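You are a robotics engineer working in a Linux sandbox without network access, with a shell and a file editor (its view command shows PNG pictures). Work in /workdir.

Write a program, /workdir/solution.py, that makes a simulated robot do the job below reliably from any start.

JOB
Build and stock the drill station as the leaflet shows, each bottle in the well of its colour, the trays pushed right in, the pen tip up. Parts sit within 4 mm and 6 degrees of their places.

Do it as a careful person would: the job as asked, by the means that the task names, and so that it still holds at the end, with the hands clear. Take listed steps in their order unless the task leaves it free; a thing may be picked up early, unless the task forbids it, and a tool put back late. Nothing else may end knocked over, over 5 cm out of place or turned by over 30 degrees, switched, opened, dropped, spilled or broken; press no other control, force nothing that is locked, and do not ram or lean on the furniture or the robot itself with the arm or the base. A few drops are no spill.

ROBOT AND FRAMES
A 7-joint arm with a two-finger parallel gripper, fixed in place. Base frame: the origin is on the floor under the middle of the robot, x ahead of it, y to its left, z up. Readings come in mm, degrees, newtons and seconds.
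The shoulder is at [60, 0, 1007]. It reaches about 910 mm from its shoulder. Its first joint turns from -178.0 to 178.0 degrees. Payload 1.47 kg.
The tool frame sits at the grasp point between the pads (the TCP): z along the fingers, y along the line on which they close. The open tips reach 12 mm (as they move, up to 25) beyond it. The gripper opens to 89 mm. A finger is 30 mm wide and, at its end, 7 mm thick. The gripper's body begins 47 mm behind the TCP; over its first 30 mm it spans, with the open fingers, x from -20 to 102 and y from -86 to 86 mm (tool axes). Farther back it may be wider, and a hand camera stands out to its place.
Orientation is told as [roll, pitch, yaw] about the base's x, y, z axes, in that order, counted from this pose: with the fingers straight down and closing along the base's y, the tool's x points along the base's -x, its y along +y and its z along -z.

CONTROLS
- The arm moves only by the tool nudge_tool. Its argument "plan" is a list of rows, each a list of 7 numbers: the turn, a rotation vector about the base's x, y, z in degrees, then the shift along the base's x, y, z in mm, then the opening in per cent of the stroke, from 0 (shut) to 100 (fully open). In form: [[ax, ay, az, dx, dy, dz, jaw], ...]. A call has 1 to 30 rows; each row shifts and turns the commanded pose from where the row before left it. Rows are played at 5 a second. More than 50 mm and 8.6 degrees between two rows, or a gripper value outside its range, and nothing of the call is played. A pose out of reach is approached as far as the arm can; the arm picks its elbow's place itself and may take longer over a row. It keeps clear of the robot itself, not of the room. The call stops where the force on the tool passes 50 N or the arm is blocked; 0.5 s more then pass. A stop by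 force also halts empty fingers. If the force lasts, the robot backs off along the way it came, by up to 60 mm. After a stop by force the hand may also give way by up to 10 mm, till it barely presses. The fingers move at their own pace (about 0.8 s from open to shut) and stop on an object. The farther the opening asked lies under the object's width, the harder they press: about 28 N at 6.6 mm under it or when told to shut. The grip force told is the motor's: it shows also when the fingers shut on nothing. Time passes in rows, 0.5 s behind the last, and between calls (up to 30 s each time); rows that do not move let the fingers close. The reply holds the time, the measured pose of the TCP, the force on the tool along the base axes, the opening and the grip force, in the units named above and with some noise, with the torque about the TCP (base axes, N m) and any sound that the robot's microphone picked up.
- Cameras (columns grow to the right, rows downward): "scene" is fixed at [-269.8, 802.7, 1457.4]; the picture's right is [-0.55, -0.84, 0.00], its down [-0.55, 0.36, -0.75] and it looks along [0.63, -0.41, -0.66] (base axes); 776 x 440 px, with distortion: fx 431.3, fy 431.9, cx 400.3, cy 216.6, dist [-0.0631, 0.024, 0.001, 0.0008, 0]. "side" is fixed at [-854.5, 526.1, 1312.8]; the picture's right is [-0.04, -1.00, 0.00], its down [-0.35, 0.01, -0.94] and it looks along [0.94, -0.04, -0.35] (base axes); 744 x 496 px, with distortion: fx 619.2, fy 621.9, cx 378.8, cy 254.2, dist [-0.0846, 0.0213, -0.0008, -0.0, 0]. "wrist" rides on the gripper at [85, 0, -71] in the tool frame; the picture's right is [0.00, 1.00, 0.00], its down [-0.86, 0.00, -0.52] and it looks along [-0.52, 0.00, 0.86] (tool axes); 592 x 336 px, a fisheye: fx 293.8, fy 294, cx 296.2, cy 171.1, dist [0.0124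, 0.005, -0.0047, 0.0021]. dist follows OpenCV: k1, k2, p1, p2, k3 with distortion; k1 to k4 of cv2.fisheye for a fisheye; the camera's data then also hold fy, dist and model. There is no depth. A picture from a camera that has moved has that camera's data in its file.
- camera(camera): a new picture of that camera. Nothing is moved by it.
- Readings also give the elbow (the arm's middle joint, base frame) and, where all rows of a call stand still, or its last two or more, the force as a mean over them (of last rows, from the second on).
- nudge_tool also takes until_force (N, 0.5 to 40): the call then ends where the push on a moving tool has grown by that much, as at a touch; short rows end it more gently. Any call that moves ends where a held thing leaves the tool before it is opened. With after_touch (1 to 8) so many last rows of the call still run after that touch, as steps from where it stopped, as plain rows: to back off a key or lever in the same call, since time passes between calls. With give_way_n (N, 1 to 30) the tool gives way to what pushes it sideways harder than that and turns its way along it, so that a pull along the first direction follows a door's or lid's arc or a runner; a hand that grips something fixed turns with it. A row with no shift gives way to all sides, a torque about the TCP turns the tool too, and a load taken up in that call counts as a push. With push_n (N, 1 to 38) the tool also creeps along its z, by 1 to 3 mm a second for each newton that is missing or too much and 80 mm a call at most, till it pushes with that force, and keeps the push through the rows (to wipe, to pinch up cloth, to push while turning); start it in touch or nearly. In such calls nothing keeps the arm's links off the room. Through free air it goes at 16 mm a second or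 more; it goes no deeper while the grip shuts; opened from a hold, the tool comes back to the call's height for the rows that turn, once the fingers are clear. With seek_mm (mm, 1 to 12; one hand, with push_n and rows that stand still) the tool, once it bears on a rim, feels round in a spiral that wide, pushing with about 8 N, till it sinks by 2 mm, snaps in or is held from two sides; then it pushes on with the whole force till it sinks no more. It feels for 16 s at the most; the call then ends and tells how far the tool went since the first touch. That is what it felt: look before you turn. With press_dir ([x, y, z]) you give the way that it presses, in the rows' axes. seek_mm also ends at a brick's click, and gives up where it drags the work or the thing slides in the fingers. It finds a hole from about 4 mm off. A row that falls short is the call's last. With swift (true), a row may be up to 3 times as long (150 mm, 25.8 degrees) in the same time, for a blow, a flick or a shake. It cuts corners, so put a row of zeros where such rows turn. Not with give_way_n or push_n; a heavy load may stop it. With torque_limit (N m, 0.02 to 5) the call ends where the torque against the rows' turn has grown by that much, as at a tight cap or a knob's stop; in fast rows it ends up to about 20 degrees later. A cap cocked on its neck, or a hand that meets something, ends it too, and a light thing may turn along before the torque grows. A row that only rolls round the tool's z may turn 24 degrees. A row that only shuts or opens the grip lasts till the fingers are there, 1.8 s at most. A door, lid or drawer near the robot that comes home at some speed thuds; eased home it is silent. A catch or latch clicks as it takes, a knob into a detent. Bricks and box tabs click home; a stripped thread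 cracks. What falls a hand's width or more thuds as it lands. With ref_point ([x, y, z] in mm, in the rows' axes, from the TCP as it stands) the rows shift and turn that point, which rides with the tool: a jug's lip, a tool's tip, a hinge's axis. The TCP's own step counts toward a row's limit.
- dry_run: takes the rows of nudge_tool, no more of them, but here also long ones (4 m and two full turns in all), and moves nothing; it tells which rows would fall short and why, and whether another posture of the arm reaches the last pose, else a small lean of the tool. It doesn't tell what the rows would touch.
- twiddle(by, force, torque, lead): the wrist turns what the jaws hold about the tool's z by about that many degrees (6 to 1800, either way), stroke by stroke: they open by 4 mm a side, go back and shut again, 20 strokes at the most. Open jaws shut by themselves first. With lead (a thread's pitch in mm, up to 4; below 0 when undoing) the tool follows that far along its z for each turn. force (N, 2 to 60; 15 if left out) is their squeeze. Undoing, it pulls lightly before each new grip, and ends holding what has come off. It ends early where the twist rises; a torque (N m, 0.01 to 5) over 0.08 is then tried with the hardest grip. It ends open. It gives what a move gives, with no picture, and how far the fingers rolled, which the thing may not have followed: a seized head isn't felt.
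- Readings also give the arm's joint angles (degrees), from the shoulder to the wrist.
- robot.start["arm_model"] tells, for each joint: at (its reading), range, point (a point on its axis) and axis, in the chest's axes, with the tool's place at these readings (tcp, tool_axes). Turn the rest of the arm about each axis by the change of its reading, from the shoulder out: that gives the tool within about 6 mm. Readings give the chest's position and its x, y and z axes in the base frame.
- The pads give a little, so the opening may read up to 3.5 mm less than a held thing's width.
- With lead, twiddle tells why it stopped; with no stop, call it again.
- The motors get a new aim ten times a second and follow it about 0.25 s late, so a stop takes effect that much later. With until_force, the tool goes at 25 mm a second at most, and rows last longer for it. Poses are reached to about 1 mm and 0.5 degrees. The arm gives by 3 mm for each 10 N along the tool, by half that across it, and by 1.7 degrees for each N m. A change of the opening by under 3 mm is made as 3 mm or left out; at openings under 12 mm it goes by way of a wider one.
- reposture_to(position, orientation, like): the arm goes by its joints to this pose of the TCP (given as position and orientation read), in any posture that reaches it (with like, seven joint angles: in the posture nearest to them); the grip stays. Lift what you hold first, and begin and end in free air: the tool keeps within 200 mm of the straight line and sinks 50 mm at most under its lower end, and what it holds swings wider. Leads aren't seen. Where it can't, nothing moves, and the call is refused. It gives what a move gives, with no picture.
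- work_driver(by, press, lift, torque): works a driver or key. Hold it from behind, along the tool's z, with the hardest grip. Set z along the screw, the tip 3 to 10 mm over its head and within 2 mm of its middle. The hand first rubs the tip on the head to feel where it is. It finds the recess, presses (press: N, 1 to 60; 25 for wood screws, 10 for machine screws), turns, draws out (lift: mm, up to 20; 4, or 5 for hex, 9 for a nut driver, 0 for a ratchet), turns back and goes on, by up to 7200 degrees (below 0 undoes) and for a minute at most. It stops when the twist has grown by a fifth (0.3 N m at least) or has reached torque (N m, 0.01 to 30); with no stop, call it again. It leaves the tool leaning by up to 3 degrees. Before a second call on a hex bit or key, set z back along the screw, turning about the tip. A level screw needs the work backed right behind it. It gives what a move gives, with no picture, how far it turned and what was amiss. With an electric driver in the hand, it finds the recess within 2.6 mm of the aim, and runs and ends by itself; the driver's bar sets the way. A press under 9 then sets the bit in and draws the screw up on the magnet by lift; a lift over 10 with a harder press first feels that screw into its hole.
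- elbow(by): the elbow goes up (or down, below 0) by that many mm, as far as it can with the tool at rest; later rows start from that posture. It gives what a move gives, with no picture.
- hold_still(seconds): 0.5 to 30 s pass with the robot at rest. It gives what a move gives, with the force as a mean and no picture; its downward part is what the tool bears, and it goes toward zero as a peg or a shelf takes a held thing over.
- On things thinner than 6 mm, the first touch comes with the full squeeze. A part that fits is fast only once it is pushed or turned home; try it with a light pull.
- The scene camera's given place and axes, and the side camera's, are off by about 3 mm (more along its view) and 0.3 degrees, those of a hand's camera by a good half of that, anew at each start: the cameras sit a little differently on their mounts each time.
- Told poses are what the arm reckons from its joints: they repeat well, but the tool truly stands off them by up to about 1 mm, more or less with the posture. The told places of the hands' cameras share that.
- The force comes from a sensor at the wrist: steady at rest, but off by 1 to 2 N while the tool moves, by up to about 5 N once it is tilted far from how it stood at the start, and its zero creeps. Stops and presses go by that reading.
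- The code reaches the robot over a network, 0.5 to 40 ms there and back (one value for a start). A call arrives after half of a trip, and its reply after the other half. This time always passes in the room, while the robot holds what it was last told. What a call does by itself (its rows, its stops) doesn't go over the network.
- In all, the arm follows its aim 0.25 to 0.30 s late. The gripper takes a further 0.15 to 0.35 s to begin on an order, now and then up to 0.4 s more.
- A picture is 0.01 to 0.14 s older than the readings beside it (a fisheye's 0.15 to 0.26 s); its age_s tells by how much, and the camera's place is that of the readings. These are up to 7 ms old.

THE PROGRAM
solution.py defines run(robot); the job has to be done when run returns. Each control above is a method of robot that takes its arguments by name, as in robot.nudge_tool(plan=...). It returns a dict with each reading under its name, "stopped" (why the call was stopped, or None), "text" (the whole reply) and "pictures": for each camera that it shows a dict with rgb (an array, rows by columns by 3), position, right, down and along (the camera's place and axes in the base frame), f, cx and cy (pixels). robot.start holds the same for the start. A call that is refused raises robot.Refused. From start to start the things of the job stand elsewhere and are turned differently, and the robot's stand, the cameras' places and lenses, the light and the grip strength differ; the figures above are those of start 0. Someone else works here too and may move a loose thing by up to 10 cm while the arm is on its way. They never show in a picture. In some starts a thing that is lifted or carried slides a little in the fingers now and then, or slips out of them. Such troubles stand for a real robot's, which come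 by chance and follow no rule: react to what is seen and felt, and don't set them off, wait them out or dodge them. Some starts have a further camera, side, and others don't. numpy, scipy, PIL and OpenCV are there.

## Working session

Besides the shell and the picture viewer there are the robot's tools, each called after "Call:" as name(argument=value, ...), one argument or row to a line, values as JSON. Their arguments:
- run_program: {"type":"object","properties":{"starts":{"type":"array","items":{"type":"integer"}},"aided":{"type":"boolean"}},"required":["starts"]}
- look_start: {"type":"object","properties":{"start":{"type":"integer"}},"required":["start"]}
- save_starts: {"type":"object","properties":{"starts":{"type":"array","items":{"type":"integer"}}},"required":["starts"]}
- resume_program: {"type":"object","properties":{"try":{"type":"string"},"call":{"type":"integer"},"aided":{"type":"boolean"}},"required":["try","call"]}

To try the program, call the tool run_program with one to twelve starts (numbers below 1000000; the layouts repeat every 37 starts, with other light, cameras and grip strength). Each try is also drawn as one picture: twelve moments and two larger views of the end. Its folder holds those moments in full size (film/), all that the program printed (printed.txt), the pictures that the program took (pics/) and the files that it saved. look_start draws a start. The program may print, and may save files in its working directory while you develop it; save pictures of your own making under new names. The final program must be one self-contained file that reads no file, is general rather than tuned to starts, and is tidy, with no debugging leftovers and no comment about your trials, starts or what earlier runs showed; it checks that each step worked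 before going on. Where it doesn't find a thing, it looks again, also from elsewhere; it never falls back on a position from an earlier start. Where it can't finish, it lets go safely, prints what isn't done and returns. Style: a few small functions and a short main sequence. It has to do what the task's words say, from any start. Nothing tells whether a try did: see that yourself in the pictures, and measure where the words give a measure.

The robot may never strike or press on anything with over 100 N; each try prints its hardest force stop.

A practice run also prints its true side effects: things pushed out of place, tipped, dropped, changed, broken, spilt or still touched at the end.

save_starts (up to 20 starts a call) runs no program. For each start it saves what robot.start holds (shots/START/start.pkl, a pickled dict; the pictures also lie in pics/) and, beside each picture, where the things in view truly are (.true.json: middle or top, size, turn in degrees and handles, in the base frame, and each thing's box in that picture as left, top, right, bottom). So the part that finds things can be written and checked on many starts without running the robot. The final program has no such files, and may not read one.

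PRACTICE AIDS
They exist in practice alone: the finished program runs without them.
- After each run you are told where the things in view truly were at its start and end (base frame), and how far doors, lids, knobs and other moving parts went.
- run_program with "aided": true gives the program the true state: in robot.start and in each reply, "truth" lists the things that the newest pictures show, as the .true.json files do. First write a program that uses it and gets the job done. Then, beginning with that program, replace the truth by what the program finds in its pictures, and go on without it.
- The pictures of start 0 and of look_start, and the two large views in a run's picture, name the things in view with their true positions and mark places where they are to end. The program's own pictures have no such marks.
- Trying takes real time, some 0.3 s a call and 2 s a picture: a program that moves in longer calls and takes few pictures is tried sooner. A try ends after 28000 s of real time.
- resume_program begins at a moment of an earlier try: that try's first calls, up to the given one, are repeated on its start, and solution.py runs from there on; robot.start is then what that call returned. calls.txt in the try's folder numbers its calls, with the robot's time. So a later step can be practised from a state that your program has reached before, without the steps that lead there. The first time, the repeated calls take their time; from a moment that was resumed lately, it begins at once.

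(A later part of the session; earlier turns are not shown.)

```bash
cd /workdir; cat src/e_bench.py src/f_plan.py
```

```text
# ---------------------------------------------------------------- the bench: what is where

SEEN = 0.42                             # the agreement from which a part counts as seen
LOOSE_HEIGHT = 58.0                     # loose things stand no higher over the table
TABLE = box(span(2400), span(2400), (-200, 0))
COLUMN = turned([(70, -600), (70, 60)])


class Bench:
    """The arm, and what it knows of the things on the table."""

    def __init__(self, robot):
        self.arm, self.base = Arm(robot), base_part()
        self.things, self.mount, self.balance = [self.base], np.eye(4), np.ones(3)
        self.held = self.hold = None    # the part in the fingers and its pose in the tool frame
        self.fitted = []                # the parts that are in their seats

    @property
    def table(self):
        return self.base.pose @ shift(z=-BASE_HEIGHT)

    def scene(self, *without):
        return [piece for thing in self.things if thing.pose is not None and thing not in without + (self.held,)
                for piece in thing.placed()]

    def obstacles(self, *without, headroom=0.0):
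        return self.scene(*without) + [(TABLE, self.table @ shift(z=headroom)), (COLUMN, shift(*self.arm.shoulder))]

    def load(self, tool):
        return self.held.placed(tool @ self.hold) if self.held else []

    def snap(self):
        time.sleep(0.5)                 # the picture lags behind the arm
        picture = self.arm.robot.camera(camera="wrist")["pictures"]["wrist"]
        view = View(picture, hand_at(self.arm.tool, self.arm.opening)[:6])
        view.correct(self.mount, self.balance)
        return view

    def route(self, end):
        """Postures that lead to the end clear of everything; the direct way, or else a higher one."""
        arm, obstacles = self.arm, self.obstacles(headroom=LOOSE_HEIGHT)

        def room(joints):
            tool = arm.forward(joints)[0]
            return clearance(hand_at(tool, arm.opening) + arm.links(joints) + self.load(tool), obstacles)

        def free(a, b):
            count = int(abs(b - a) @ [0.5, 0.5, 0.3, 0.4, 0.2, 0.2, 0.1]) + 3
            return all(room(joints) > margin for joints in np.linspace(a, b, count)[1:])

        def raised(joints, share):
            return joints + share * np.array([0, -15 - joints[1], 0, 105 - joints[3], 0, 0, 0])

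        start = arm.joints
        margin = min(15, room(start) - 3, room(end) - 3)
        ways = [[end]] + [way + [end] for share in (0.15, 0.3, 0.5, 0.75, 1)
                          for way in ([raised((start + end) / 2, share)], [raised(start, share), raised(end, share)])]
        for way in ways:
            legs = list(zip([start] + way, way))
            if all(free(a, b) for a, b in legs):
                return [joints for a, b in legs for joints in np.linspace(a, b, 2 + int(abs(b - a)[[0, 4, 5]].max() / 75))[1:]]
        raise Setback("no free way")

    def travel(self, tool, joints):
        for via in self.route(joints)[:-1]:
            self.check(self.arm.swing(via))
        self.check(self.arm.swing(joints, tool))

    def check(self, stopped):
        """Raises if the load is gone or a move in free air was stopped."""
        if self.held and self.arm.opening < 2.5:
            raise Setback(f"the {self.held.name} slipped out of the fingers")
        if stopped:
            raise Setback(f"a move was stopped: {stopped}")

    def look(self, point, distance, spin=0, lean=20):
        """Views of a point (one, or none if out of reach); spin 0 has the base's length across the picture."""
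        arm = self.arm
        bearing, heading = arm.bearing(point), np.degrees(np.arctan2(*self.base.pose[1::-1, 1]))
        for tilt in sorted(range(0, 56, 5), key=lambda tilt: abs(tilt - lean)):
            tool = turn(z=bearing) @ turn(y=-tilt) @ turn(z=heading - bearing + spin + 180) @ DOWN
            tool[:3, 3] = point - tool[:3, :3] @ (CAMERA + distance * GAZE)
            joints = arm.solve(tool, arm.postures(tool)[0])
            if joints is not None and clearance(hand_at(tool, arm.opening) + arm.links(joints),
                                                self.obstacles(headroom=LOOSE_HEIGHT)) > 20:
                self.travel(tool, joints)
                return [self.snap()]
        return []

    def search(self, part, views, area, size, cell=2.0):
        """Finds a part within an area of the table; its pose is None if it is not seen there."""
        scene, found = self.scene(part), [(None, SEEN)]
        reaches = (5, 3, 2, 1.5) if cell < 5 else (10, 6, 4, 2)

        def vacant(pose):
            return clearance(part.placed(pose)[:1], scene) > -5

        for rest in part.rests:
            for guess in list(filter(vacant, candidates(part, rest, views, area, size, cell)))[:int(2 * cell)]:
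                level = fit(part, guess, views, scene, np.r_[[5 * cell] * 3, 0.01, 0.01, 15], reaches=reaches)
                askew = fit(part, level[0], views, scene, np.r_[[5 * cell] * 3, 15, 15, 15], reaches=reaches)
                tilted = askew[1] > level[1] + 0.04 and 3 < angle(askew[0][2, :3], level[0][2, :3]) < 25
                found.append(askew if tilted else level)
        part.pose, _ = max((entry for entry in found if entry[0] is None or vacant(entry[0])), key=lambda entry: entry[1])
        return part.pose is not None


def find_base(bench):
    """Finds the base in the first pictures, then measures it and the hand camera from close by."""
    arm, base = bench.arm, bench.base
    views = [View(picture) for picture in arm.robot.start["pictures"].values()]
    area = shift(*arm.shoulder) @ shift(400, 0, -267)
    if not bench.search(base, views, area, (450, 800), cell=4.0):
        raise Setback("the base was not found")
    middle = base.pose[:3, 3]
    close = [view for how in ((330, 0, 20), (270, 90, 0), (270, -90, 0), (260, 0, 0))
             for view in bench.look(middle, *how)]
    base.pose, _ = fit(base, base.pose, close[:1], [], (30, 30, 10, 0.01, 0.01, 10), reaches=(12, 8, 5))
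    bench.mount, bench.balance = calibrate(base, close)
    for view in close:
        view.correct(bench.mount, bench.balance)
    fixed = [view for view in views if view.lens["model"] != "fisheye"]
    for view in fixed:
        view.correct(np.eye(4), colour_cast(base, [view]))
    return close, fixed


def survey(bench, things, views):
    """Looks over the table on both sides of the base and finds the things."""
    bench.things += things
    for looks in (((-330, -30, 390, 0, 15), (-400, -40, 330, 70, 10), (340, -10, 400, 0, 15), (390, -40, 340, -70, 10),
                   (290, 50, 330, 0, 25)),
                  ((-300, 60, 420, 40, 25), (-330, -130, 380, -30, 10), (330, -130, 380, 30, 10), (330, 80, 400, -40, 25))):
        views += [view for x, y, *how in looks for view in bench.look(carry(bench.table, np.array([x, y, 0])), *how)]
        if all([bench.search(thing, views, bench.table @ shift(0, -40), (620, 240))
                for thing in things if thing.pose is None]):
            return


def find_again(bench, part, near):
    """Looks for a part that is not where it was thought to be: round a point first, then further off."""
    views, part.pose = [], None
    area = shift(*near[:2] - bench.table[:2, 3]) @ bench.table
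    for size, looks in ((150, ((0, 0, 330, 0, 20), (0, 0, 300, 60, 5))), (220, ((0, 0, 300, -60, 5), (0, -90, 380, 0, 0))),
                        (420, ((-230, 0, 400, 0, 20), (230, 0, 400, 0, 20), (-230, 0, 350, 60, 5), (230, 0, 350, -60, 5)))):
        views += [view for x, y, *how in looks for view in bench.look(carry(area, np.array([x, y, 0])), *how)]
        if views and bench.search(part, views, area, (size, min(size, 280))):
            return
    raise Setback(f"the {part.name} was not found")


# ---------------------------------------------------------------- choosing how to take a part

@dataclass(eq=False)
class Seat:
    """Where a part is to go, in the station's frame."""
    pose: np.ndarray
    depth: float                # how far it slides in
    way_out: tuple = (0, 0, 1)
    ride: float = 0.0           # how high over its seat it slides

    def short_by(self, distance):
        """The shift, in the station's frame, of a part that still has so far to go."""
        return distance * np.array(self.way_out, float) + (0, 0, self.ride)


@dataclass(eq=False)
class Passage:
    """The hand's way between free air and a part: straight down from the hover, then along the lane."""
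    tool: np.ndarray
    hover: np.ndarray
    joints: np.ndarray
    opening: float
    cost: float


@dataclass(eq=False)
class Plan:
    grip: Grip
    seat: Seat
    taking: Passage
    placing: Passage
    goal: np.ndarray            # the seat's pose, or one that is alike

    @property
    def cost(self):
        return self.grip.cost + self.taking.cost + self.placing.cost


def lean(tool):
    return angle(tool[:3, 2], np.array([0, 0, -1]))


def passage(bench, part, grip, pose, lane, gaps):
    """The way to a part at a pose with this grip, or None. The fingers stand off by the wider of two gaps if they can."""
    arm, tool, others = bench.arm, pose @ grip.tool, bench.obstacles(part)
    postures = [joints for joints in (arm.solve(tool, guess) for guess in arm.postures(tool)) if joints is not None]
    if not postures:
        return None
    wide, narrow = (clearance(hand_at(tool, grip.width + 2 * gap), others) for gap in gaps)
    gap, least = (gaps[0], wide) if wide > min(narrow, 4) - 0.5 else (gaps[1], narrow)
    opening, roomy = grip.width + 2 * gap, bench.scene(part) + [(TABLE, bench.table @ shift(z=LOOSE_HEIGHT))]
    steps = [share * lane for share in np.linspace(0, 1, 1 + int(norm(lane) / 20))[1:]]
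    steps += [lane + (0, 0, height) for height in range(12, 220, 12)]
    strains = [arm.strain(joints) for joints in postures]
    for step in steps:
        hover = shift(*step) @ tool
        going = [(arm.solve(hover, joints), strain) for joints, strain in zip(postures, strains) if least > 0.8]
        going = sorted(((max(strain, arm.strain(joints)), joints) for joints, strain in going if joints is not None),
                       key=lambda entry: entry[0])
        if not going:
            return None
        strains, postures = zip(*going)
        hand = hand_at(hover, opening) + arm.links(postures[0])
        least = min(least, clearance(hand, others))
        if step[2] > 40 and min(clearance(hand, roomy + part.placed(pose)),
                                clearance(part.placed(shift(*step) @ pose), roomy)) > 22:
            cost = lean(tool) / 10 + strains[0] + max(5 - least, 0) + (gaps[0] - gap) / 2
            return Passage(tool, hover, postures[0], opening, cost)
    return None


def alike(part, pose):
    """All poses in which the part looks as at this one."""
    return [pose @ turn(z=spin) for spin in range(0, 360, part.period or 15)]


def promising(bench, pairs):
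    """Of (pose, grip) pairs, those with the hand from above, the easiest first."""
    def effort(pair):
        tool = pair[0] @ pair[1].tool
        return lean(tool) / 10 + abs(bench.arm.roll(tool)) / 90 + pair[1].cost

    return sorted((pair for pair in pairs if lean(pair[0] @ pair[1].tool) < 58), key=effort)


def ways_in(bench, part, grip, seat, known):
    """The best (passage, goal) that brings a part held with this grip into the seat, or None."""
    lane = bench.base.pose[:3, :3] @ seat.short_by(seat.depth + 8) * (seat.ride > 0)
    found = []
    for goal, _ in promising(bench, [(goal, grip) for goal in alike(part, seat.pose)]):
        pose = bench.base.pose @ goal
        key = (np.round(pose @ grip.tool, 2) + 0).tobytes()
        if key not in known:
            known[key] = passage(bench, part, grip, pose, lane, (5, 3))
        if known[key]:
            found.append((known[key], goal))
    return min(found, key=lambda entry: entry[0].cost, default=None)


def best_plan(bench, part, pose, seat, known, enough=6):
    """The best of the first few ways to move a part from a pose into a seat, or None."""
    plans = []
    for _, grip in promising(bench, [(pose, grip) for grip in part.grips]):
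        taking = passage(bench, part, grip, pose, np.zeros(3), (8, 4.5))
        placing = taking and ways_in(bench, part, grip, seat, known)
        if placing:
            plans.append(Plan(grip, seat, taking, *placing))
        if len(plans) == enough:
            break
    return min(plans, key=lambda plan: plan.cost, default=None)


def stopovers(bench, part):
    """Poses, in the station's frame, in which the part could be set down before the base as it now rests."""
    rest = max(part.rests, key=lambda rest: rest[2, 2] * part.pose[2, 2] - abs(rest[2, 2] - part.pose[2, 2]))
    rest, scene = shift(*-carry(rest, part.middle)[:2], -BASE_HEIGHT) @ rest, bench.scene(part)
    for yaw in sorted(range(-150, 181, 30), key=abs):
        poses = [shift(x, -135) @ turn(z=yaw) @ rest for x in (30, 0, 60, -30, 90, -60, 120)]
        yield max(poses, key=lambda pose: clearance(part.placed(bench.base.pose @ pose), scene) // 5)


def plan_move(bench, part, seat):
    """A plan that leads into the seat, or else to a stopover from which one does."""
    known = {}
    direct = best_plan(bench, part, part.pose, seat, known)
    if direct and direct.cost < 16:
        return direct
    choices = [(direct.cost, direct)] if direct else []
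    for pose in stopovers(bench, part):
        if clearance(part.placed(bench.base.pose @ pose), bench.scene(part)) > 5:
            onward = best_plan(bench, part, bench.base.pose @ pose, seat, known, 1)
            first = onward and best_plan(bench, part, part.pose, Seat(pose, 0), {}, 3)
            if first:
                choices.append(((first.cost + onward.cost) / 2 + 8, first))
    if not choices:
        raise Setback(f"no grip leads from where the {part.name} is to its place")
    return min(choices, key=lambda choice: choice[0])[1]
```

```bash
cd /workdir; cat src/g_job.py src/z_debug.py; cat dev.py util.py build.py
```

```text
# ---------------------------------------------------------------- handling

class Moved(Setback):
    """The part is not where it was."""


def take(bench, part, plan):
    """Goes over the part, makes sure of its place, grips it and lifts it."""
    arm, grip, way = bench.arm, plan.grip, plan.taking
    rise = way.hover[2, 3] - way.tool[2, 3]
    arm.grip(way.opening)
    bench.travel(way.hover, way.joints)
    for height in (32, 0):
        pose, score = fit(part, part.pose, [bench.snap()], bench.scene(part), (5, 5, 1, 0.3, 0.3, 5))
        if score < SEEN or norm(carry(pose, part.middle) - carry(part.pose, part.middle)) > 6:
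            raise Moved(f"the {part.name} is not where it was")
        part.pose, tool = pose, pose @ grip.tool
        arm.settle(shift(z=arm.tool[2, 3] - tool[2, 3]) @ tool, 0.8)
        if arm.glide(shift(z=height) @ tool, 4, until_force=5) and arm.tool[2, 3] - tool[2, 3] > 2.5:
            raise Moved(f"the fingers met something at the {part.name}")
    arm.settle(shift(z=max(arm.tool[2, 3] - tool[2, 3], 0)) @ tool, 0.6)
    arm.grip(0)
    if not -4.5 < arm.opening - grip.width < 2:
        raise Moved(f"the fingers missed the {part.name}")
    astray = carry(inv(arm.tool), tool[:3, 3]) * (1, 0, 1)
    bench.held, bench.hold = part, shift(*astray) @ inv(grip.tool)
    bench.check(arm.glide(shift(z=20) @ arm.tool, 5))
    bench.check(arm.glide(shift(z=rise) @ tool))


def regauge(bench):
    """Measures in one picture how the part sits in the fingers and where the base stands."""
    arm, part, view = bench.arm, bench.held, bench.snap()
    tips = arm.tool @ shift(z=tip_reach(arm.opening) - 6)
    pose, score = fit(part, arm.tool @ bench.hold, [view], bench.scene(), (3, 1, 3, 0.5, 4, 1.5), tips)
    if score > SEEN:
        bench.hold = inv(arm.tool) @ pose
    track_base(bench, view)


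def track_base(bench, view):
    """Brings the base's pose, and that of all that stands in it, up to date."""
    base = bench.base
    pose, score = fit(base, base.pose, [view], bench.scene(base) + bench.load(bench.arm.tool),
                      (3, 3, 0.3, 0.01, 0.01, 1), reaches=(4, 2, 1.5))
    if score > SEEN:
        for thing in bench.fitted:
            thing.pose = pose @ inv(base.pose) @ thing.pose
        base.pose = pose


def insert(bench, plan):
    """Slides the held part from the mouth of its seat right in, feeling for the mouth if it must."""
    arm, seat, axes = bench.arm, plan.seat, bench.base.pose[:3, :3]
    home, out = bench.base.pose @ plan.goal @ inv(bench.hold), axes @ seat.way_out

    def at(distance, aside=(0, 0)):
        return shift(*axes @ (seat.short_by(distance) + (aside[0], aside[1] * seat.way_out[2], aside[1] * -seat.way_out[1]))) @ home

    for aside in [(0, 0)] + [radius * spot for radius in (0.8, 1.6) for spot in circle(1)[[0, 6, 3, 9]]]:
        arm.settle(at(seat.depth + 3, aside))
        stopped = arm.glide(at(max(seat.depth - 7, 0), aside), 1, until_force=4)
        if not stopped:
            stopped = arm.glide(at(4, aside), 4, until_force=6) if seat.depth > 20 else None
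        if not stopped:
            stopped = arm.glide(at(-3, aside), 1, until_force=6)
        if arm.opening < 2.5:
            bench.check(None)
        if (arm.tool[:3, 3] - home[:3, 3]) @ out < 2:
            return
    raise Setback(f"the {bench.held.name} does not go in")


def let_go(bench, opening, way_out, rise):
    """Opens the fingers and draws the hand back and up."""
    arm, part = bench.arm, bench.held
    part.pose, bench.held = arm.tool @ bench.hold, None
    arm.grip(opening)
    arm.glide(shift(*25 * way_out) @ arm.tool, 8)
    arm.glide(shift(z=max(rise - 25 * way_out[2], 0)) @ shift(*way_out * (60, 60, 0)) @ arm.tool)


def deliver(bench, plan):
    arm, seat, way = bench.arm, plan.seat, plan.placing

    def mouth():
        return bench.base.pose @ shift(*seat.short_by(seat.depth + 8)) @ plan.goal @ inv(bench.hold)

    bench.travel(way.hover, way.joints)
    regauge(bench)
    arm.settle(shift(z=arm.tool[2, 3] - mouth()[2, 3]) @ mouth(), 1.5)
    bench.check(arm.glide(mouth(), 5, until_force=6))
    if seat.depth:
        arm.settle(mouth(), 0.6)
        regauge(bench)
        insert(bench, plan)
    else:
        arm.glide(shift(z=-20) @ arm.tool, 1, until_force=3)
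    let_go(bench, way.opening, bench.base.pose[:3, :3] @ seat.way_out, way.hover[2, 3] - way.tool[2, 3])


def sits(bench, part, seat, views):
    """Whether the views show the part in its seat; its pose is updated."""
    goal = bench.base.pose @ min(alike(part, seat.pose), key=lambda pose: norm(bench.base.pose @ pose - part.pose))
    pose, score = fit(part, goal, views, bench.scene(part), (3, 3, 2, 2, 2, 3))
    offset, rotation = difference(goal, pose)
    if score > SEEN:
        part.pose = pose
    return score > SEEN and norm(offset) < 3.5 and norm(rotation) < 5


def assemble(bench, part, seat):
    """Brings one part into its seat, trying again after a setback."""
    for _ in range(6):
        try:
            if part.pose is None:
                find_again(bench, part, bench.base.pose[:3, 3])
            plan = plan_move(bench, part, seat)
            take(bench, part, plan)
            deliver(bench, plan)
            if plan.seat is seat:
                bench.fitted.append(part)
                sits(bench, part, seat, [bench.snap()])
                return True
            find_again(bench, part, part.pose[:3, 3])
        except Setback as setback:
            print(setback)
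            near = bench.arm.tool[:3, 3] if bench.held else part.pose[:3, 3]
            if bench.held and bench.arm.opening > 2.5:
                return False
            bench.held = None
            bench.arm.grip(max(bench.arm.jaw, bench.arm.opening + 10))
            bench.arm.glide(shift(z=max(bench.table[2, 3] + 170 - bench.arm.tool[2, 3], 0)) @ bench.arm.tool)
            find_again(bench, part, near)
    return False


def leaflet_steps():
    """The parts with their seats, in the leaflet's order."""
    steps = [(bottle_part(colour), Seat(shift(*well, -WELL_DEPTH), WELL_DEPTH)) for colour, well in WELLS.items()]
    steps += [(side_part("left side"), Seat(shift(-SIDE_X, TOWER_Y), TAB)),
              (side_part("right side"), Seat(shift(SIDE_X, TOWER_Y) @ turn(z=180), TAB)),
              (back_part(), Seat(shift(0, BACK_Y), TAB)),
              (roof_part(), Seat(shift(0, TOWER_Y, TOWER_HEIGHT), 8))]
    steps += [(tray_part(colour), Seat(shift(0, BACK_Y - 3, top), 98, (0, -1, 0), 3)) for colour, top in RAIL_TOPS.items()]
    return steps + [(pen_part(), Seat(shift(*PEN_HOLE), TAB)),
                    (pot_part(), Seat(shift(0, TOWER_Y, TOWER_HEIGHT + 8), 12))]


def run(robot):
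    bench, steps = Bench(robot), leaflet_steps()
    close, fixed = find_base(bench)
    leaflet = leaflet_part()
    bench.things.append(leaflet)
    bench.search(leaflet, fixed + close, bench.table @ shift(0, 280), (450, 200), cell=6.0)
    parts = [part for part, _ in steps]
    survey(bench, parts[8:] [:-1] + parts[:8] + parts[-1:] + [rack_part()], close)
    for part, seat in steps:
        if not assemble(bench, part, seat):
            print("not done:", part.name)
            return


# ================= development hooks
import pickle, sys, traceback
_L = open("log.txt", "w"); _S = []; _B = [None]; _T = [0.0]
def log(*a):
    _L.write("%6.1f " % _T[0] + " ".join(str(x) for x in a) + "\n"); _L.flush()
def r1(v, n=1): return np.round(np.asarray(v, float), n).tolist()
def loc(P):
    b = _B[0].base.pose
    return r1((inv(b) @ P)[:3, 3]) if b is not None else r1(P[:3, 3])
_note = Arm.note
def note(self, reply):
    _T[0] = reply["time_s"]; self.reply = reply
    t = reply["text"]
    for line in t.split("\n"):
        if any(k in line.lower() for k in ("sound", "heard", "thud", "click", "seek", "short", "left the")): log("   TEXT", line[:250])
    return _note(self, reply)
Arm.note = note
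def _wrap_move(name):
    f = getattr(Arm, name)
    def g(self, *a, **k):
        before = self.tool
        r = f(self, *a, **k)
        tool = a[0] if name == "glide" else (a[1] if len(a) > 1 else None)
        e = difference(tool, self.tool) if tool is not None else ([], [])
        log("  ", name, loc(self.tool), "err", r1(e[0]), r1(e[1]), "F", r1(self.force), "w", self.opening,
            "J" + str(r1(self.joints, 0)) + (" dJ %.0f" % abs(self.joints - a[0]).max()) if name == "swing" else "J%d,%d" % (self.joints[4], self.joints[6]), k or "", r or "")
        return r
    setattr(Arm, name, g)
_wrap_move("glide"); _wrap_move("swing")
_grip = Arm.grip
def grip(self, o):
    _grip(self, o); log("   grip", round(o, 1), "->", self.opening, self.reply["grasp_force"], "F", r1(self.force))
Arm.grip = grip
_init = Bench.__init__
def init(self, robot):
    _init(self, robot); _B[0] = self
Bench.__init__ = init
_snap = Bench.snap
def snap(self):
    v = _snap(self); v.n = len(_S)
    _S.append(dict(tool=self.arm.tool, opening=self.arm.opening, mount=self.mount, balance=self.balance, held=self.held and self.held.name, hold=self.hold,
                   poses={t.name: t.pose for t in self.things}, cam={k: x for k, x in v.lens.items() if k != "rgb"}, fits=[], why=sys._getframe(1).f_code.co_name))
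    pickle.dump(_S, open("states.pkl", "wb"))
    return v
Bench.snap = snap
_fit = fit
def fit(part, guess, views, *a, **k):
    pose, score = _fit(part, guess, views, *a, **k)
    who = sys._getframe(1).f_code.co_name
    if who not in ("search", "<listcomp>", "<genexpr>", "<lambda>") and hasattr(views[0], "n"):
        b = _B[0].base.pose; d = difference(inv(b) @ guess @ shift(*part.middle), inv(b) @ pose @ shift(*part.middle))
        log(" fit", who, part.name, "pic", views[-1].n, "score %.2f" % score, "d", r1(d[0]), r1(d[1]))
        _S[views[-1].n]["fits"].append((part.name, guess, pose, score))
    return pose, score
_search = Bench.search
def search(self, part, views, *a, **k):
    r = _search(self, part, views, *a, **k)
    log(" search", part.name, len(views), r and (loc(part.pose), "yaw %.0f tilt %.1f score %.2f" % (np.degrees(np.arctan2(*(inv(self.base.pose) @ part.pose)[1::-1, 1])) - 90,
        angle(part.pose[:3, 2], np.array([0, 0, 1.])), agreement(part, part.pose, views, self.scene(part)))))
    return r
Bench.search = search
_plan_move = plan_move
def plan_move(bench, part, seat):
    p = _plan_move(bench, part, seat)
    log("PLAN", part.name, "" if p.seat is seat else "PARK", "lean %.0f/%.0f cost %.1f w %.1f" % (lean(p.taking.tool), lean(p.placing.tool), p.cost, p.grip.width), r1(p.taking.joints, 0), r1(p.placing.joints, 0))
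    return p
_sb = Setback.__init__
def sb(self, *a):
    _sb(self, *a); log("SETBACK", *a)
Setback.__init__ = sb
_run = run
def run(robot):
    try:
        _run(robot)
    except Exception:
        log(traceback.format_exc()); print(traceback.format_exc()[-600:])
    b = _B[0]
    for t in b.things:
        if t.pose is not None: log("END", t.name, loc(t.pose))
    log("BASE", r1(b.base.pose[:3, 3]))
    pickle.dump(_S, open("states.pkl", "wb"))
import glob,pickle,json,sys
src=''.join(open(f).read() for f in sorted(glob.glob('/workdir/src/[a-y]_*.py')))
exec(compile(src,'core','exec'),globals())
from util import save,sheet,truth,load
def overlay(view,items,sc=2,scene=(),crop=None):
    im=cv2.resize(view.lens['rgb'],None,fx=sc,fy=sc,interpolation=cv2.INTER_CUBIC); U=[]
    for part,pose in items:
        t=Trace(view,part,pose,[s for s in scene if s[0] not in part.solids],1.5)
        if len(t.pixels)==0: continue
        for (u,v),s in zip((t.pixels+.5)*sc-.5,t.support()):
            cv2.circle(im,(int(round(u)),int(round(v))),1,(0,255,255) if s>.5 else (255,0,255),-1); U.append((u,v))
    if crop and U:
        U=np.array(U); a=np.maximum(U.min(0)-crop,0).astype(int); b=(U.max(0)+crop).astype(int); im=im[a[1]:b[1],a[0]:b[0]]
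    return im
def yaw(P): return np.degrees(np.arctan2(P[1,0],P[0,0]))
def wview(c,w=89):
    told=shift(*c['position']); told[:3,:3]=np.transpose([c[a] for a in ('right','down','along')])
    M=shift(85,0,-71); M[:3,:3]=np.transpose([[0,1,0],[-.856,0,-.517],[-.517,0,.856]])
    return View(c,hand_at(told@inv(M),w)[:6])
def dataset(s):
    S=pickle.load(open(f'/workdir/runs/006_start{s}/shots.pkl','rb')); V=[wview(c) for _,c,_ in S]
    b=[t for t in truth(s) if t['name']=='station base'][0]
    base=base_part(); base.pose=shift(*b['centre'][:2],762)@turn(z=b['yaw'])
    m,bal=calibrate(base,[V[i] for i in (0,1,2,5)])
    for v in V: v.correct(m,bal)
    return base,V
class Run:
    def __init__(s,d):
        s.d=glob.glob(f'/workdir/runs/{d}')[0]; s.S=pickle.load(open(s.d+'/states.pkl','rb'))
        s.files=sorted(f for f in glob.glob(s.d+'/pics/*_wrist.png'))
        s.files=s.files[len(s.files)-len(s.S):]
        s.parts={p.name:p for p in [p for p,_ in leaflet_steps()]+[base_part(),rack_part(),leaflet_part()]}
    def view(s,i):
        st=s.S[i]; c=dict(st['cam']); c['rgb']=cv2.imread(s.files[i])[...,::-1].copy()
        v=View(c,hand_at(st['tool'],st['opening'])[:6]); k=s.S[max(i,min(5,len(s.S)-1))]; v.correct(k['mount'],k['balance']); return v
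    def scene(s,i,*without):
        st=s.S[i]; return [x for n,P in st['poses'].items() if P is not None and n not in without and n!=st['held'] for x in s.parts[n].placed(P)]
    def show(s,i,sc=2,crop=None,only=None):
        st=s.S[i]; return overlay(s.view(i),[(s.parts[n],P) for n,g,P,x in st['fits'] if not only or only in n],sc,s.scene(i,*[f[0] for f in st['fits']]),crop)
import pickle, json, numpy as np, cv2
def load(s): return pickle.load(open(f'/workdir/shots/{s}/start.pkl','rb'))
def truth(s):
    import glob
    T={}
    for f in sorted(glob.glob(f'/workdir/shots/{s}/pics/*.true.json')):
        seen={}
        for t in json.load(open(f))['things']:
            T[(t['name'],tuple(t['centre']))]=t
    return list(T.values())
def save(name,rgb,scale=1):
    if scale!=1: rgb=cv2.resize(rgb,None,fx=scale,fy=scale,interpolation=cv2.INTER_CUBIC)
    cv2.imwrite('/workdir/v/'+name+'.png',rgb[...,::-1])
def project(c,P):
    P=np.asarray(P,float); d=P-c['position']
    x,y,z=d@c['right'],d@c['down'],d@c['along']
    k=c['dist']
    if c['model']=='fisheye':
        r=np.hypot(x,y)+1e-9; t=np.arctan2(r,z); t2=t*t
        s=t*(1+t2*(k[0]+t2*(k[1]+t2*(k[2]+t2*k[3]))))/r
        u,v=x*s,y*s
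    else:
        x,y=x/z,y/z; r2=x*x+y*y; g=1+r2*(k[0]+r2*(k[1]+r2*k[4]))
        u=x*g+2*k[2]*x*y+k[3]*(r2+2*x*x); v=y*g+k[2]*(r2+2*y*y)+2*k[3]*x*y
    return np.stack([c['f']*u+c['cx'],c['fy']*v+c['cy']],-1)
def rays(c,uv):
    uv=np.asarray(uv,float).reshape(-1,1,2)
    K=np.array([[c['f'],0,c['cx']],[0,c['fy'],c['cy']],[0,0,1]])
    if c['model']=='fisheye':
        x=(uv[:,0,0]-c['cx'])/c['f']; y=(uv[:,0,1]-c['cy'])/c['fy']; rd=np.hypot(x,y)+1e-12; t=rd.copy(); k=c['dist']
        for _ in range(8):
            t2=t*t; t=rd/(1+t2*(k[0]+t2*(k[1]+t2*(k[2]+t2*k[3]))))
        d=np.c_[x/rd*np.sin(t),y/rd*np.sin(t),np.cos(t)]
    else:
        n=cv2.undistortPoints(uv,K,np.array(c['dist'],float))[:,0]; d=np.c_[n,np.ones(len(n))]
    d=d@np.array([c['right'],c['down'],c['along']]); return d/np.linalg.norm(d,axis=1)[:,None]
def tri(obs):
    A=np.zeros((3,3));b=np.zeros(3)
    for c,uv in obs:
        d=rays(c,uv)[0]; M=np.eye(3)-np.outer(d,d); A+=M; b+=M@c['position']
    return np.linalg.solve(A,b)
def onplane(c,uv,z):
    d=rays(c,uv); return c['position']+d*((z-c['position'][2])/d[:,2])[:,None]
def rz(a):
    a=np.radians(a); return np.array([[np.cos(a),-np.sin(a),0],[np.sin(a),np.cos(a),0],[0,0,1]])
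def rect(c,O,ex,ey,xr,yr,s=4,grid=10):
    """orthophoto on a plane; x right, y up"""
    xs=np.arange(xr[0],xr[1],1/s); ys=np.arange(yr[1],yr[0],-1/s)
    X,Y=np.meshgrid(xs,ys); P=np.array(O,float)+X[...,None]*np.array(ex,float)+Y[...,None]*np.array(ey,float)
    uv=project(c,P).astype(np.float32)
    im=cv2.remap(np.ascontiguousarray(c['rgb']),uv[...,0],uv[...,1],cv2.INTER_CUBIC)
    if grid:
        for x in range(int(np.ceil(xr[0]/grid))*grid,int(xr[1]),grid):
            i=int(round((x-xr[0])*s))
            for y in range(int(np.ceil(yr[0]/grid))*grid,int(yr[1]),grid):
                j=int(round((yr[1]-y)*s)); cv2.circle(im,(i,j),1,(0,255,255),-1)
            if x%(2*grid)==0: cv2.putText(im,str(x),(i-10,12),0,.4,(0,255,255),1)
        for y in range(int(np.ceil(yr[0]/grid))*grid,int(yr[1]),grid):
            if y%(2*grid)==0: cv2.putText(im,str(y),(0,int((yr[1]-y)*s)+4),0,.4,(0,255,255),1)
    return im
def sheet(name,ims,cols,sc=1,labels=None):
    h=max(i.shape[0] for i in ims); w=max(i.shape[1] for i in ims); L=[]
    for k,i in enumerate(ims):
        l=np.zeros((h,w,3),np.uint8); l[:i.shape[0],:i.shape[1]]=i
        if labels is not None: cv2.putText(l,str(labels[k]),(6,18),0,.55,(255,255,0),1,cv2.LINE_AA)
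        L.append(l)
    while len(L)%cols: L.append(L[0]*0)
    save(name,np.vstack([np.hstack(L[i:i+cols]) for i in range(0,len(L),cols)]),sc)
import glob,sys
fs=sorted(glob.glob('/workdir/src/[a-y]_*.py'))+(['/workdir/src/z_debug.py'] if 'dev' in sys.argv else [])+[a for a in sys.argv[1:] if a.endswith('.py')]
s=''.join(open(f).read() for f in fs).rstrip()+'\n'
open('/workdir/solution.py','w').write(s); compile(s,'s','exec'); print(len(s.splitlines()),'lines')
```

View /workdir/v/a.png

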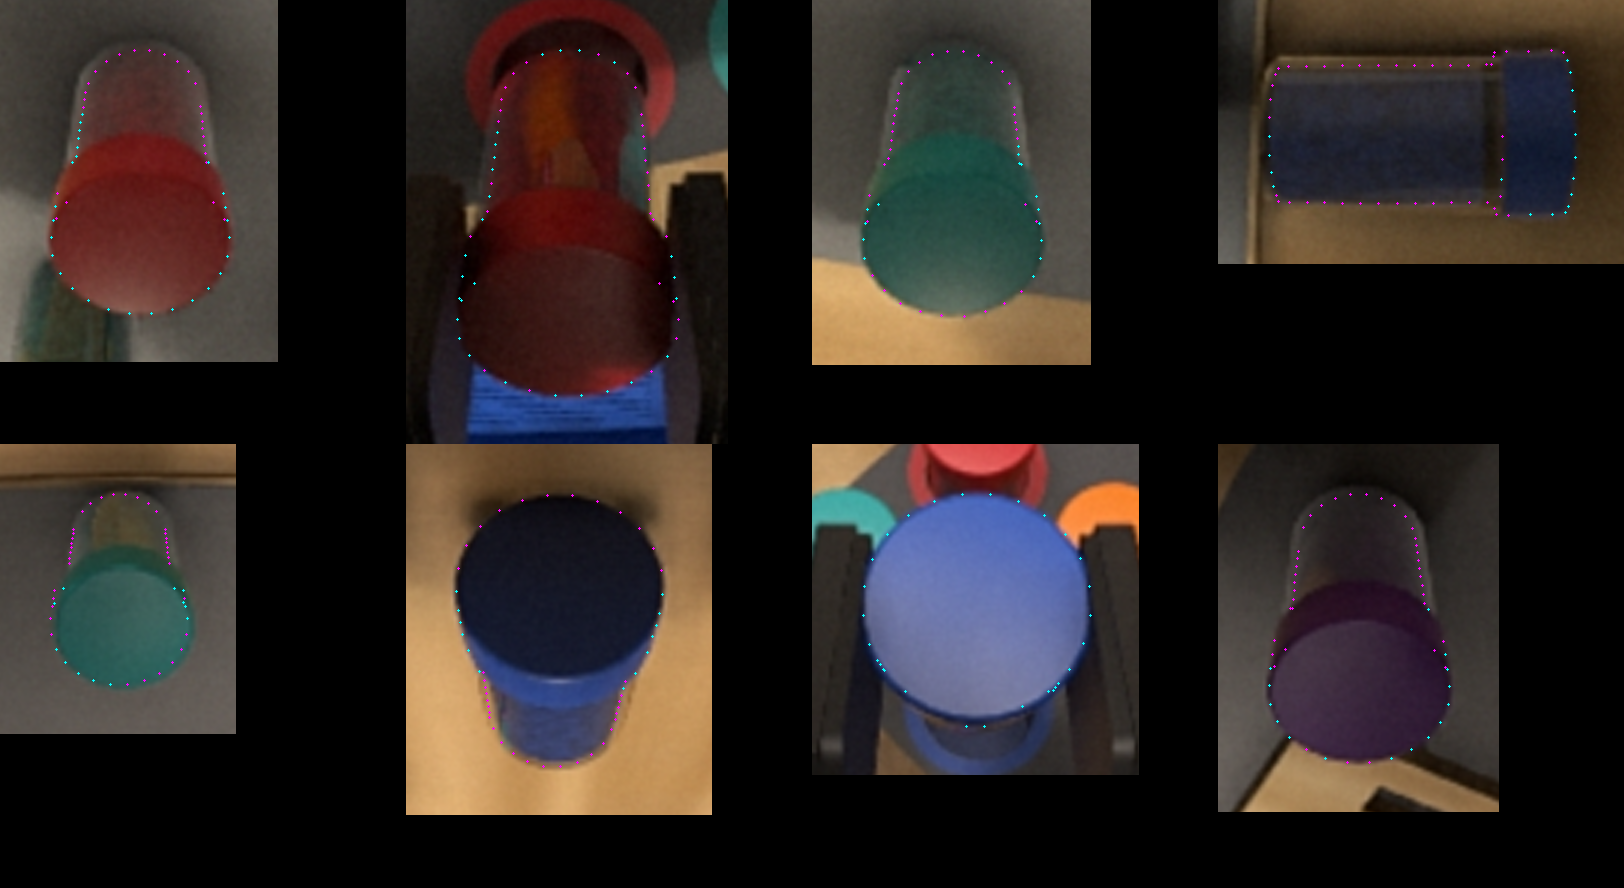

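View /workdir/v/b.png

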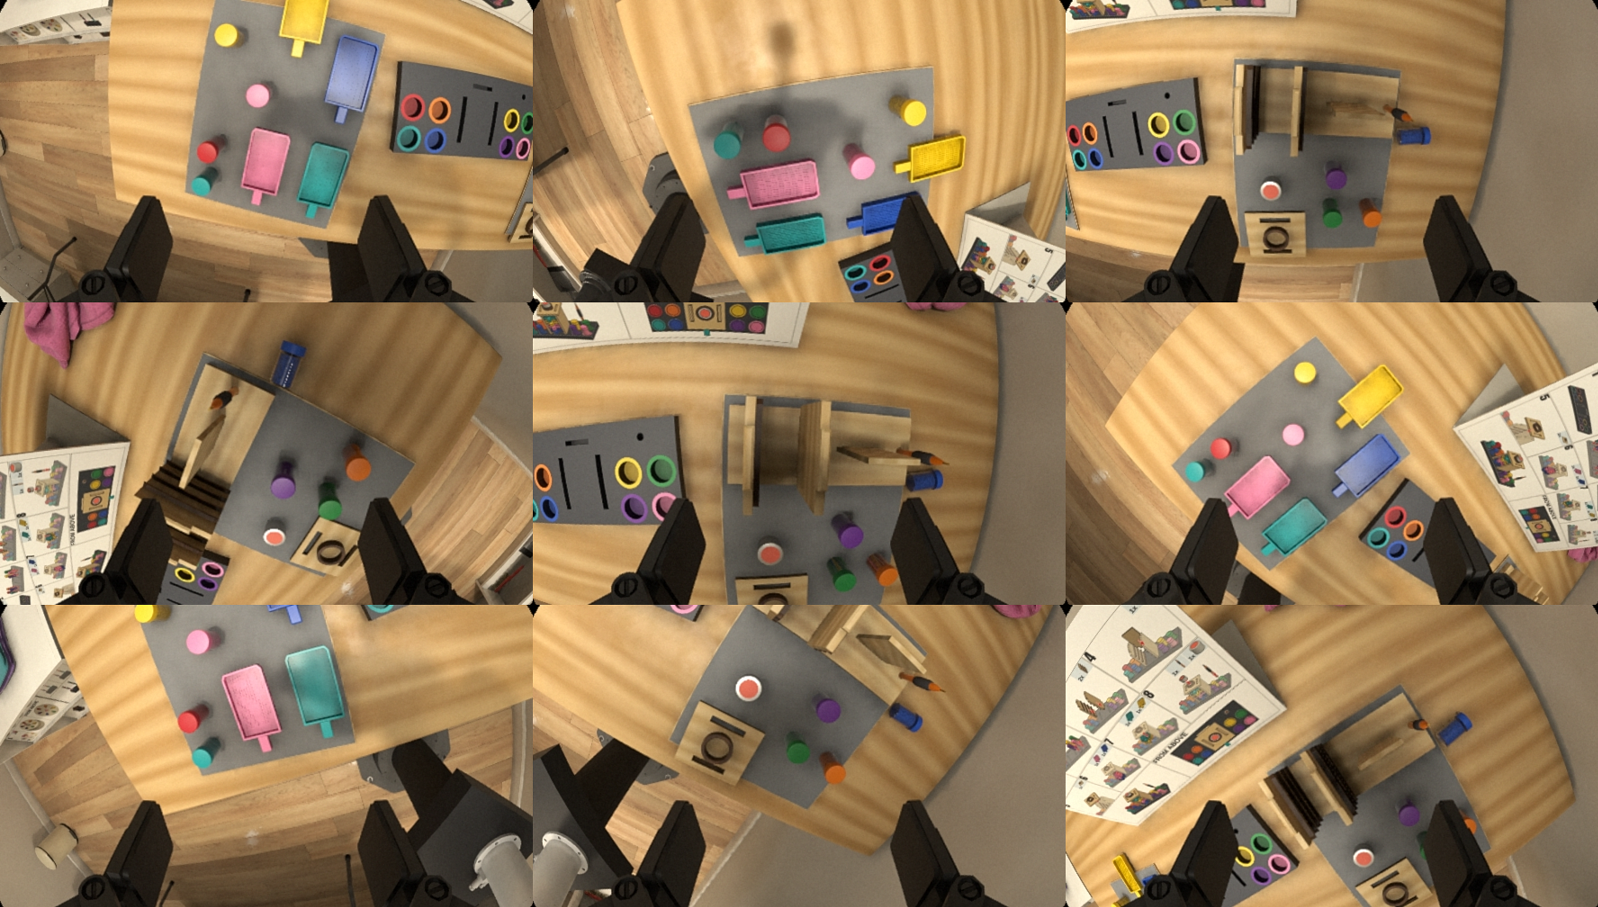

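View /workdir/start0/pics/000_scene.png

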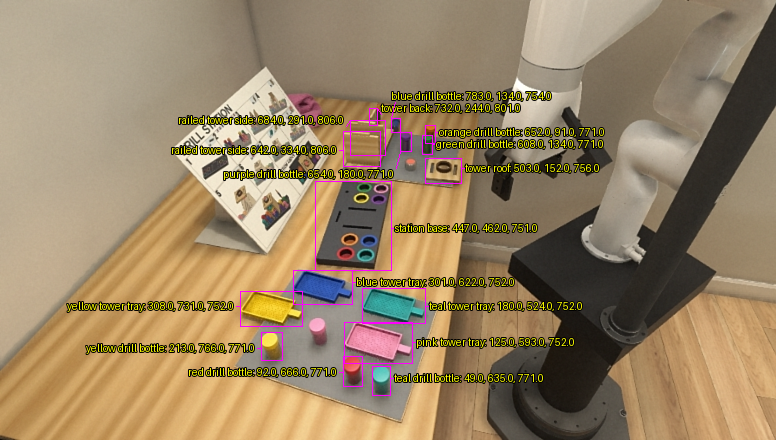

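```bash
cd /workdir; head -20 all_truth.txt; grep -i "side" all_truth.txt | awk '{print}' | head -30; cat t2.py; cat t8.py
```

```text
0
    station base [447.0, 462.0, 751.0] [286.0, 130.0, 22.0] -40.0 0 [740.0, 762.0] 
    railed tower side [642.0, 334.0, 806.0] [14.0, 96.0, 115.0] -45.0 0 [749.0, 864.0] 
    railed tower side [684.0, 291.0, 806.0] [14.0, 96.0, 115.0] -45.0 0 [749.0, 864.0] 
    tower back [732.0, 244.0, 801.0] [56.0, 6.0, 105.0] -45.0 0 [749.0, 854.0] 
    tower roof [503.0, 152.0, 756.0] [94.0, 100.0, 20.0] -132.0 0 [746.0, 766.0] 
    blue tower tray [301.0, 622.0, 752.0] [56.0, 120.0, 12.0] -51.0 0 [746.0, 758.0] 
    pink tower tray [125.0, 593.0, 752.0] [56.0, 120.0, 12.0] -51.0 0 [746.0, 758.0] 
    yellow tower tray [308.0, 731.0, 752.0] [56.0, 120.0, 12.0] -50.0 0 [746.0, 758.0] 
    teal tower tray [180.0, 524.0, 752.0] [56.0, 120.0, 12.0] -51.0 0 [746.0, 758.0] 
    red drill bottle [92.0, 666.0, 771.0] [29.0, 29.0, 51.0] 132.0 0 [746.0, 797.0] 
    orange drill bottle [652.0, 91.0, 771.0] [29.0, 29.0, 51.0] -45.0 0 [746.0, 797.0] 
    yellow drill bottle [213.0, 766.0, 771.0] [29.0, 29.0, 51.0] -51.0 0 [746.0, 797.0] 
    green drill bottle [608.0, 134.0, 771.0] [29.0, 29.0, 51.0] -45.0 0 [746.0, 797.0] 
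    teal drill bottle [49.0, 635.0, 771.0] [29.0, 29.0, 51.0] -51.0 0 [746.0, 797.0] 
    blue drill bottle [783.0, 134.0, 754.0] [29.0, 29.0, 51.0] 52.0 89 [736.0, 772.0] 
    purple drill bottle [654.0, 180.0, 771.0] [29.0, 29.0, 51.0] -45.0 0 [746.0, 797.0] 
1
    station base [505.0, -13.0, 751.0] [286.0, 130.0, 22.0] -91.0 0 [740.0, 762.0] 
    railed tower side [590.0, -218.0, 806.0] [14.0, 96.0, 115.0] -90.0 0 [749.0, 864.0] 
    railed tower side [642.0, 334.0, 806.0] [14.0, 96.0, 115.0] -45.0 0 [749.0, 864.0] 
    railed tower side [684.0, 291.0, 806.0] [14.0, 96.0, 115.0] -45.0 0 [749.0, 864.0] 
    railed tower side [590.0, -218.0, 806.0] [14.0, 96.0, 115.0] -90.0 0 [749.0, 864.0] 
    railed tower side [590.0, -278.0, 806.0] [14.0, 96.0, 115.0] -90.0 0 [749.0, 864.0] 
    railed tower side [536.0, -258.0, 806.0] [14.0, 96.0, 115.0] -88.0 0 [749.0, 864.0] 
    railed tower side [539.0, -318.0, 806.0] [14.0, 96.0, 115.0] -88.0 0 [749.0, 864.0] 
    railed tower side [607.0, 369.0, 806.0] [14.0, 96.0, 115.0] -45.0 0 [749.0, 864.0] 
    railed tower side [649.0, 327.0, 806.0] [14.0, 96.0, 115.0] -45.0 0 [749.0, 864.0] 
    railed tower side [642.0, 263.0, 806.0] [14.0, 96.0, 115.0] -45.0 0 [749.0, 864.0] 
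    railed tower side [684.0, 221.0, 806.0] [14.0, 96.0, 115.0] -45.0 0 [749.0, 864.0] 
    railed tower side [505.0, 342.0, 806.0] [14.0, 96.0, 115.0] -45.0 0 [749.0, 864.0] 
    railed tower side [548.0, 300.0, 806.0] [14.0, 96.0, 115.0] -45.0 0 [749.0, 864.0] 
    railed tower side [544.0, -205.0, 806.0] [14.0, 96.0, 115.0] -87.0 0 [749.0, 864.0] 
    railed tower side [547.0, -265.0, 806.0] [14.0, 96.0, 115.0] -87.0 0 [749.0, 864.0] 
    railed tower side [547.0, 314.0, 806.0] [14.0, 96.0, 115.0] -45.0 0 [749.0, 864.0] 
    railed tower side [589.0, 272.0, 806.0] [14.0, 96.0, 115.0] -45.0 0 [749.0, 864.0] 
    railed tower side [586.0, 270.0, 806.0] [14.0, 96.0, 115.0] -49.0 0 [749.0, 864.0] 
    railed tower side [625.0, 224.0, 806.0] [14.0, 96.0, 115.0] -49.0 0 [749.0, 864.0] 
    railed tower side [540.0, -168.0, 806.0] [14.0, 96.0, 115.0] -90.0 0 [749.0, 864.0] 
    railed tower side [540.0, -228.0, 806.0] [14.0, 96.0, 115.0] -90.0 0 [749.0, 864.0] 
    railed tower side [541.0, 304.0, 806.0] [14.0, 96.0, 115.0] -45.0 0 [749.0, 864.0] 
    railed tower side [583.0, 261.0, 806.0] [14.0, 96.0, 115.0] -45.0 0 [749.0, 864.0] 
    railed tower side [642.0, 334.0, 806.0] [14.0, 96.0, 115.0] -45.0 0 [749.0, 864.0] 
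    railed tower side [684.0, 291.0, 806.0] [14.0, 96.0, 115.0] -45.0 0 [749.0, 864.0] 
    railed tower side [642.0, 263.0, 806.0] [14.0, 96.0, 115.0] -45.0 0 [749.0, 864.0] 
    railed tower side [684.0, 221.0, 806.0] [14.0, 96.0, 115.0] -45.0 0 [749.0, 864.0] 
    railed tower side [512.0, 342.0, 806.0] [14.0, 96.0, 115.0] -46.0 0 [749.0, 864.0] 
    railed tower side [554.0, 299.0, 806.0] [14.0, 96.0, 115.0] -46.0 0 [749.0, 864.0] 
    railed tower side [677.0, 307.0, 806.0] [14.0, 96.0, 115.0] -43.0 0 [749.0, 864.0] 
    railed tower side [721.0, 266.0, 806.0] [14.0, 96.0, 115.0] -43.0 0 [749.0, 864.0] 
from dev import *
def kit():
    return [side_part('side'),back_part(),pen_part(),roof_part(),pot_part()]+[tray_part(c) for c in RAIL_TOPS]+[bottle_part(c) for c in WELLS]
for s in map(int,sys.argv[1:]):
    base,V=dataset(s); T=truth(s); print(s,base.pose[:3,3].round(1),round(agreement(base,base.pose,V[:3],[]),2))
    area=base.pose@shift(0,-40,-22); scene=base.placed(); found=[(base,base.pose)]
    for p in kit():
        t0=time.time()
        C=[c for r in p.rests for c in candidates(p,r,V,area,(600,220),3)]; t1=time.time()
        F=sorted([fit(p,c,V,scene,[8,8,4,3,3,8]) for c in C],key=lambda f:-f[1])
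        for k in range(2 if p.name=='side' else 1):
            P=F[k][0]; found.append((p,P)); scene=scene+p.placed(P)
            c=carry(P,p.middle); e=min((t['centre']-c for t in T),key=norm)
            print(' %-14s'%p.name,np.round([f[1] for f in F],2),(inv(base.pose)@P)[:3,3].round(1),'yaw %.0f tilt %.1f'%(yaw(inv(base.pose)@P),angle(P[:3,2],np.array([0,0,1]))),e.round() if norm(e)<20 else '??','%.1f %.1f'%(t1-t0,time.time()-t1))
    sheet(f't2_{s}',[overlay(V[i],found,2,scene) for i in (3,6,7,8)],2,.8)
from dev import *
class R: 
    def __init__(s,k): s.start=load(k)
LF=pickle.load(open('leaflets.pkl','rb'))
def world(s):
    bench=Bench(R(s)); steps=leaflet_steps(); T=truth(s); N={p.name:p for p,_ in steps}
    b=[t for t in T if t['name']=='station base'][0]; bench.base.pose=shift(*b['centre'][:2],762)@turn(z=b['yaw'])
    sides=sorted([t for t in T if 'side' in t['name']],key=lambda t:norm(np.array(t['centre'])-b['centre']))
    for n,t in zip(('left side','right side'),sides): N[n].pose=shift(*t['centre'][:2],762)@turn(z=t['yaw'])@shift(-3)
    rack=rack_part(); rack.pose=N['left side'].pose@shift(90); N['back'].pose=rack.pose@shift(40); N['pen'].pose=rack.pose@shift(100)
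    for t in T:
        w=t['name'].split(); c=t['centre']
        if w[-1]=='tray': N[w[0]+' tray'].pose=shift(*c[:2],746)@turn(z=t['yaw'])@shift(0,60)
        if w[-1]=='roof': N['roof'].pose=shift(*c[:2],746)@turn(z=t['yaw'])
        if w[-1]=='bottle':
            p=N[w[0]+' bottle']
            if c[2]>762: p.pose=shift(*c[:2],746)
            else:
                out=np.sign((inv(bench.base.pose)@np.r_[c,1])[0]); p.pose=shift(*c)@turn(z=b['yaw']+(0 if out>0 else 180))@turn(y=90)@shift(z=-25.4)
    L=leaflet_part(); L.pose=LF[s] if s not in(2,34) else None
    bench.things+=[p for p,_ in steps]+[rack,L]
    return bench,steps
if __name__=='__main__':
  for s in map(int,sys.argv[1:]):
    bench,steps=world(s); t0=time.time(); out=[]
    for p,seat in steps:
        if p.pose is not None:
            for leg in range(3):
                try:
                    pl=plan_move(bench,p,seat)
                    r1=bench.route(pl.taking.joints); bench.arm.joints=pl.taking.joints; bench.held=p; bench.hold=inv(pl.grip.tool); bench.arm.opening=pl.grip.width
                    r2=bench.route(pl.placing.joints); bench.arm.joints=pl.placing.joints; bench.held=None
                except Setback as e: out.append(f'!!{p.name}:{e}'); bench.held=None; break
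                if pl.cost>5 or pl.seat is not seat or len(r1)>3 or len(r2)>3: out.append('%s%s %d/%d c%.0f%s%s'%(p.name.replace(' bottle','').replace(' tray','T').replace(' side',''),'' if pl.seat is seat else '[PARK]',lean(pl.taking.tool),lean(pl.placing.tool),pl.cost,('F' if abs(pl.taking.joints[4])>100 else '')+('f' if abs(pl.placing.joints[4])>100 else '')+('H' if 'tray' in p.name and pl.grip.tool[1,0]<0 else ''),'' if len(r1)+len(r2)==2 else ' v%d%d'%(len(r1),len(r2))))
                p.pose=bench.base.pose@pl.goal
                if pl.seat is seat: break
        p.pose=bench.base.pose@seat.pose
    print(s,'%.0fs'%(time.time()-t0),' | '.join(out),flush=True)
```

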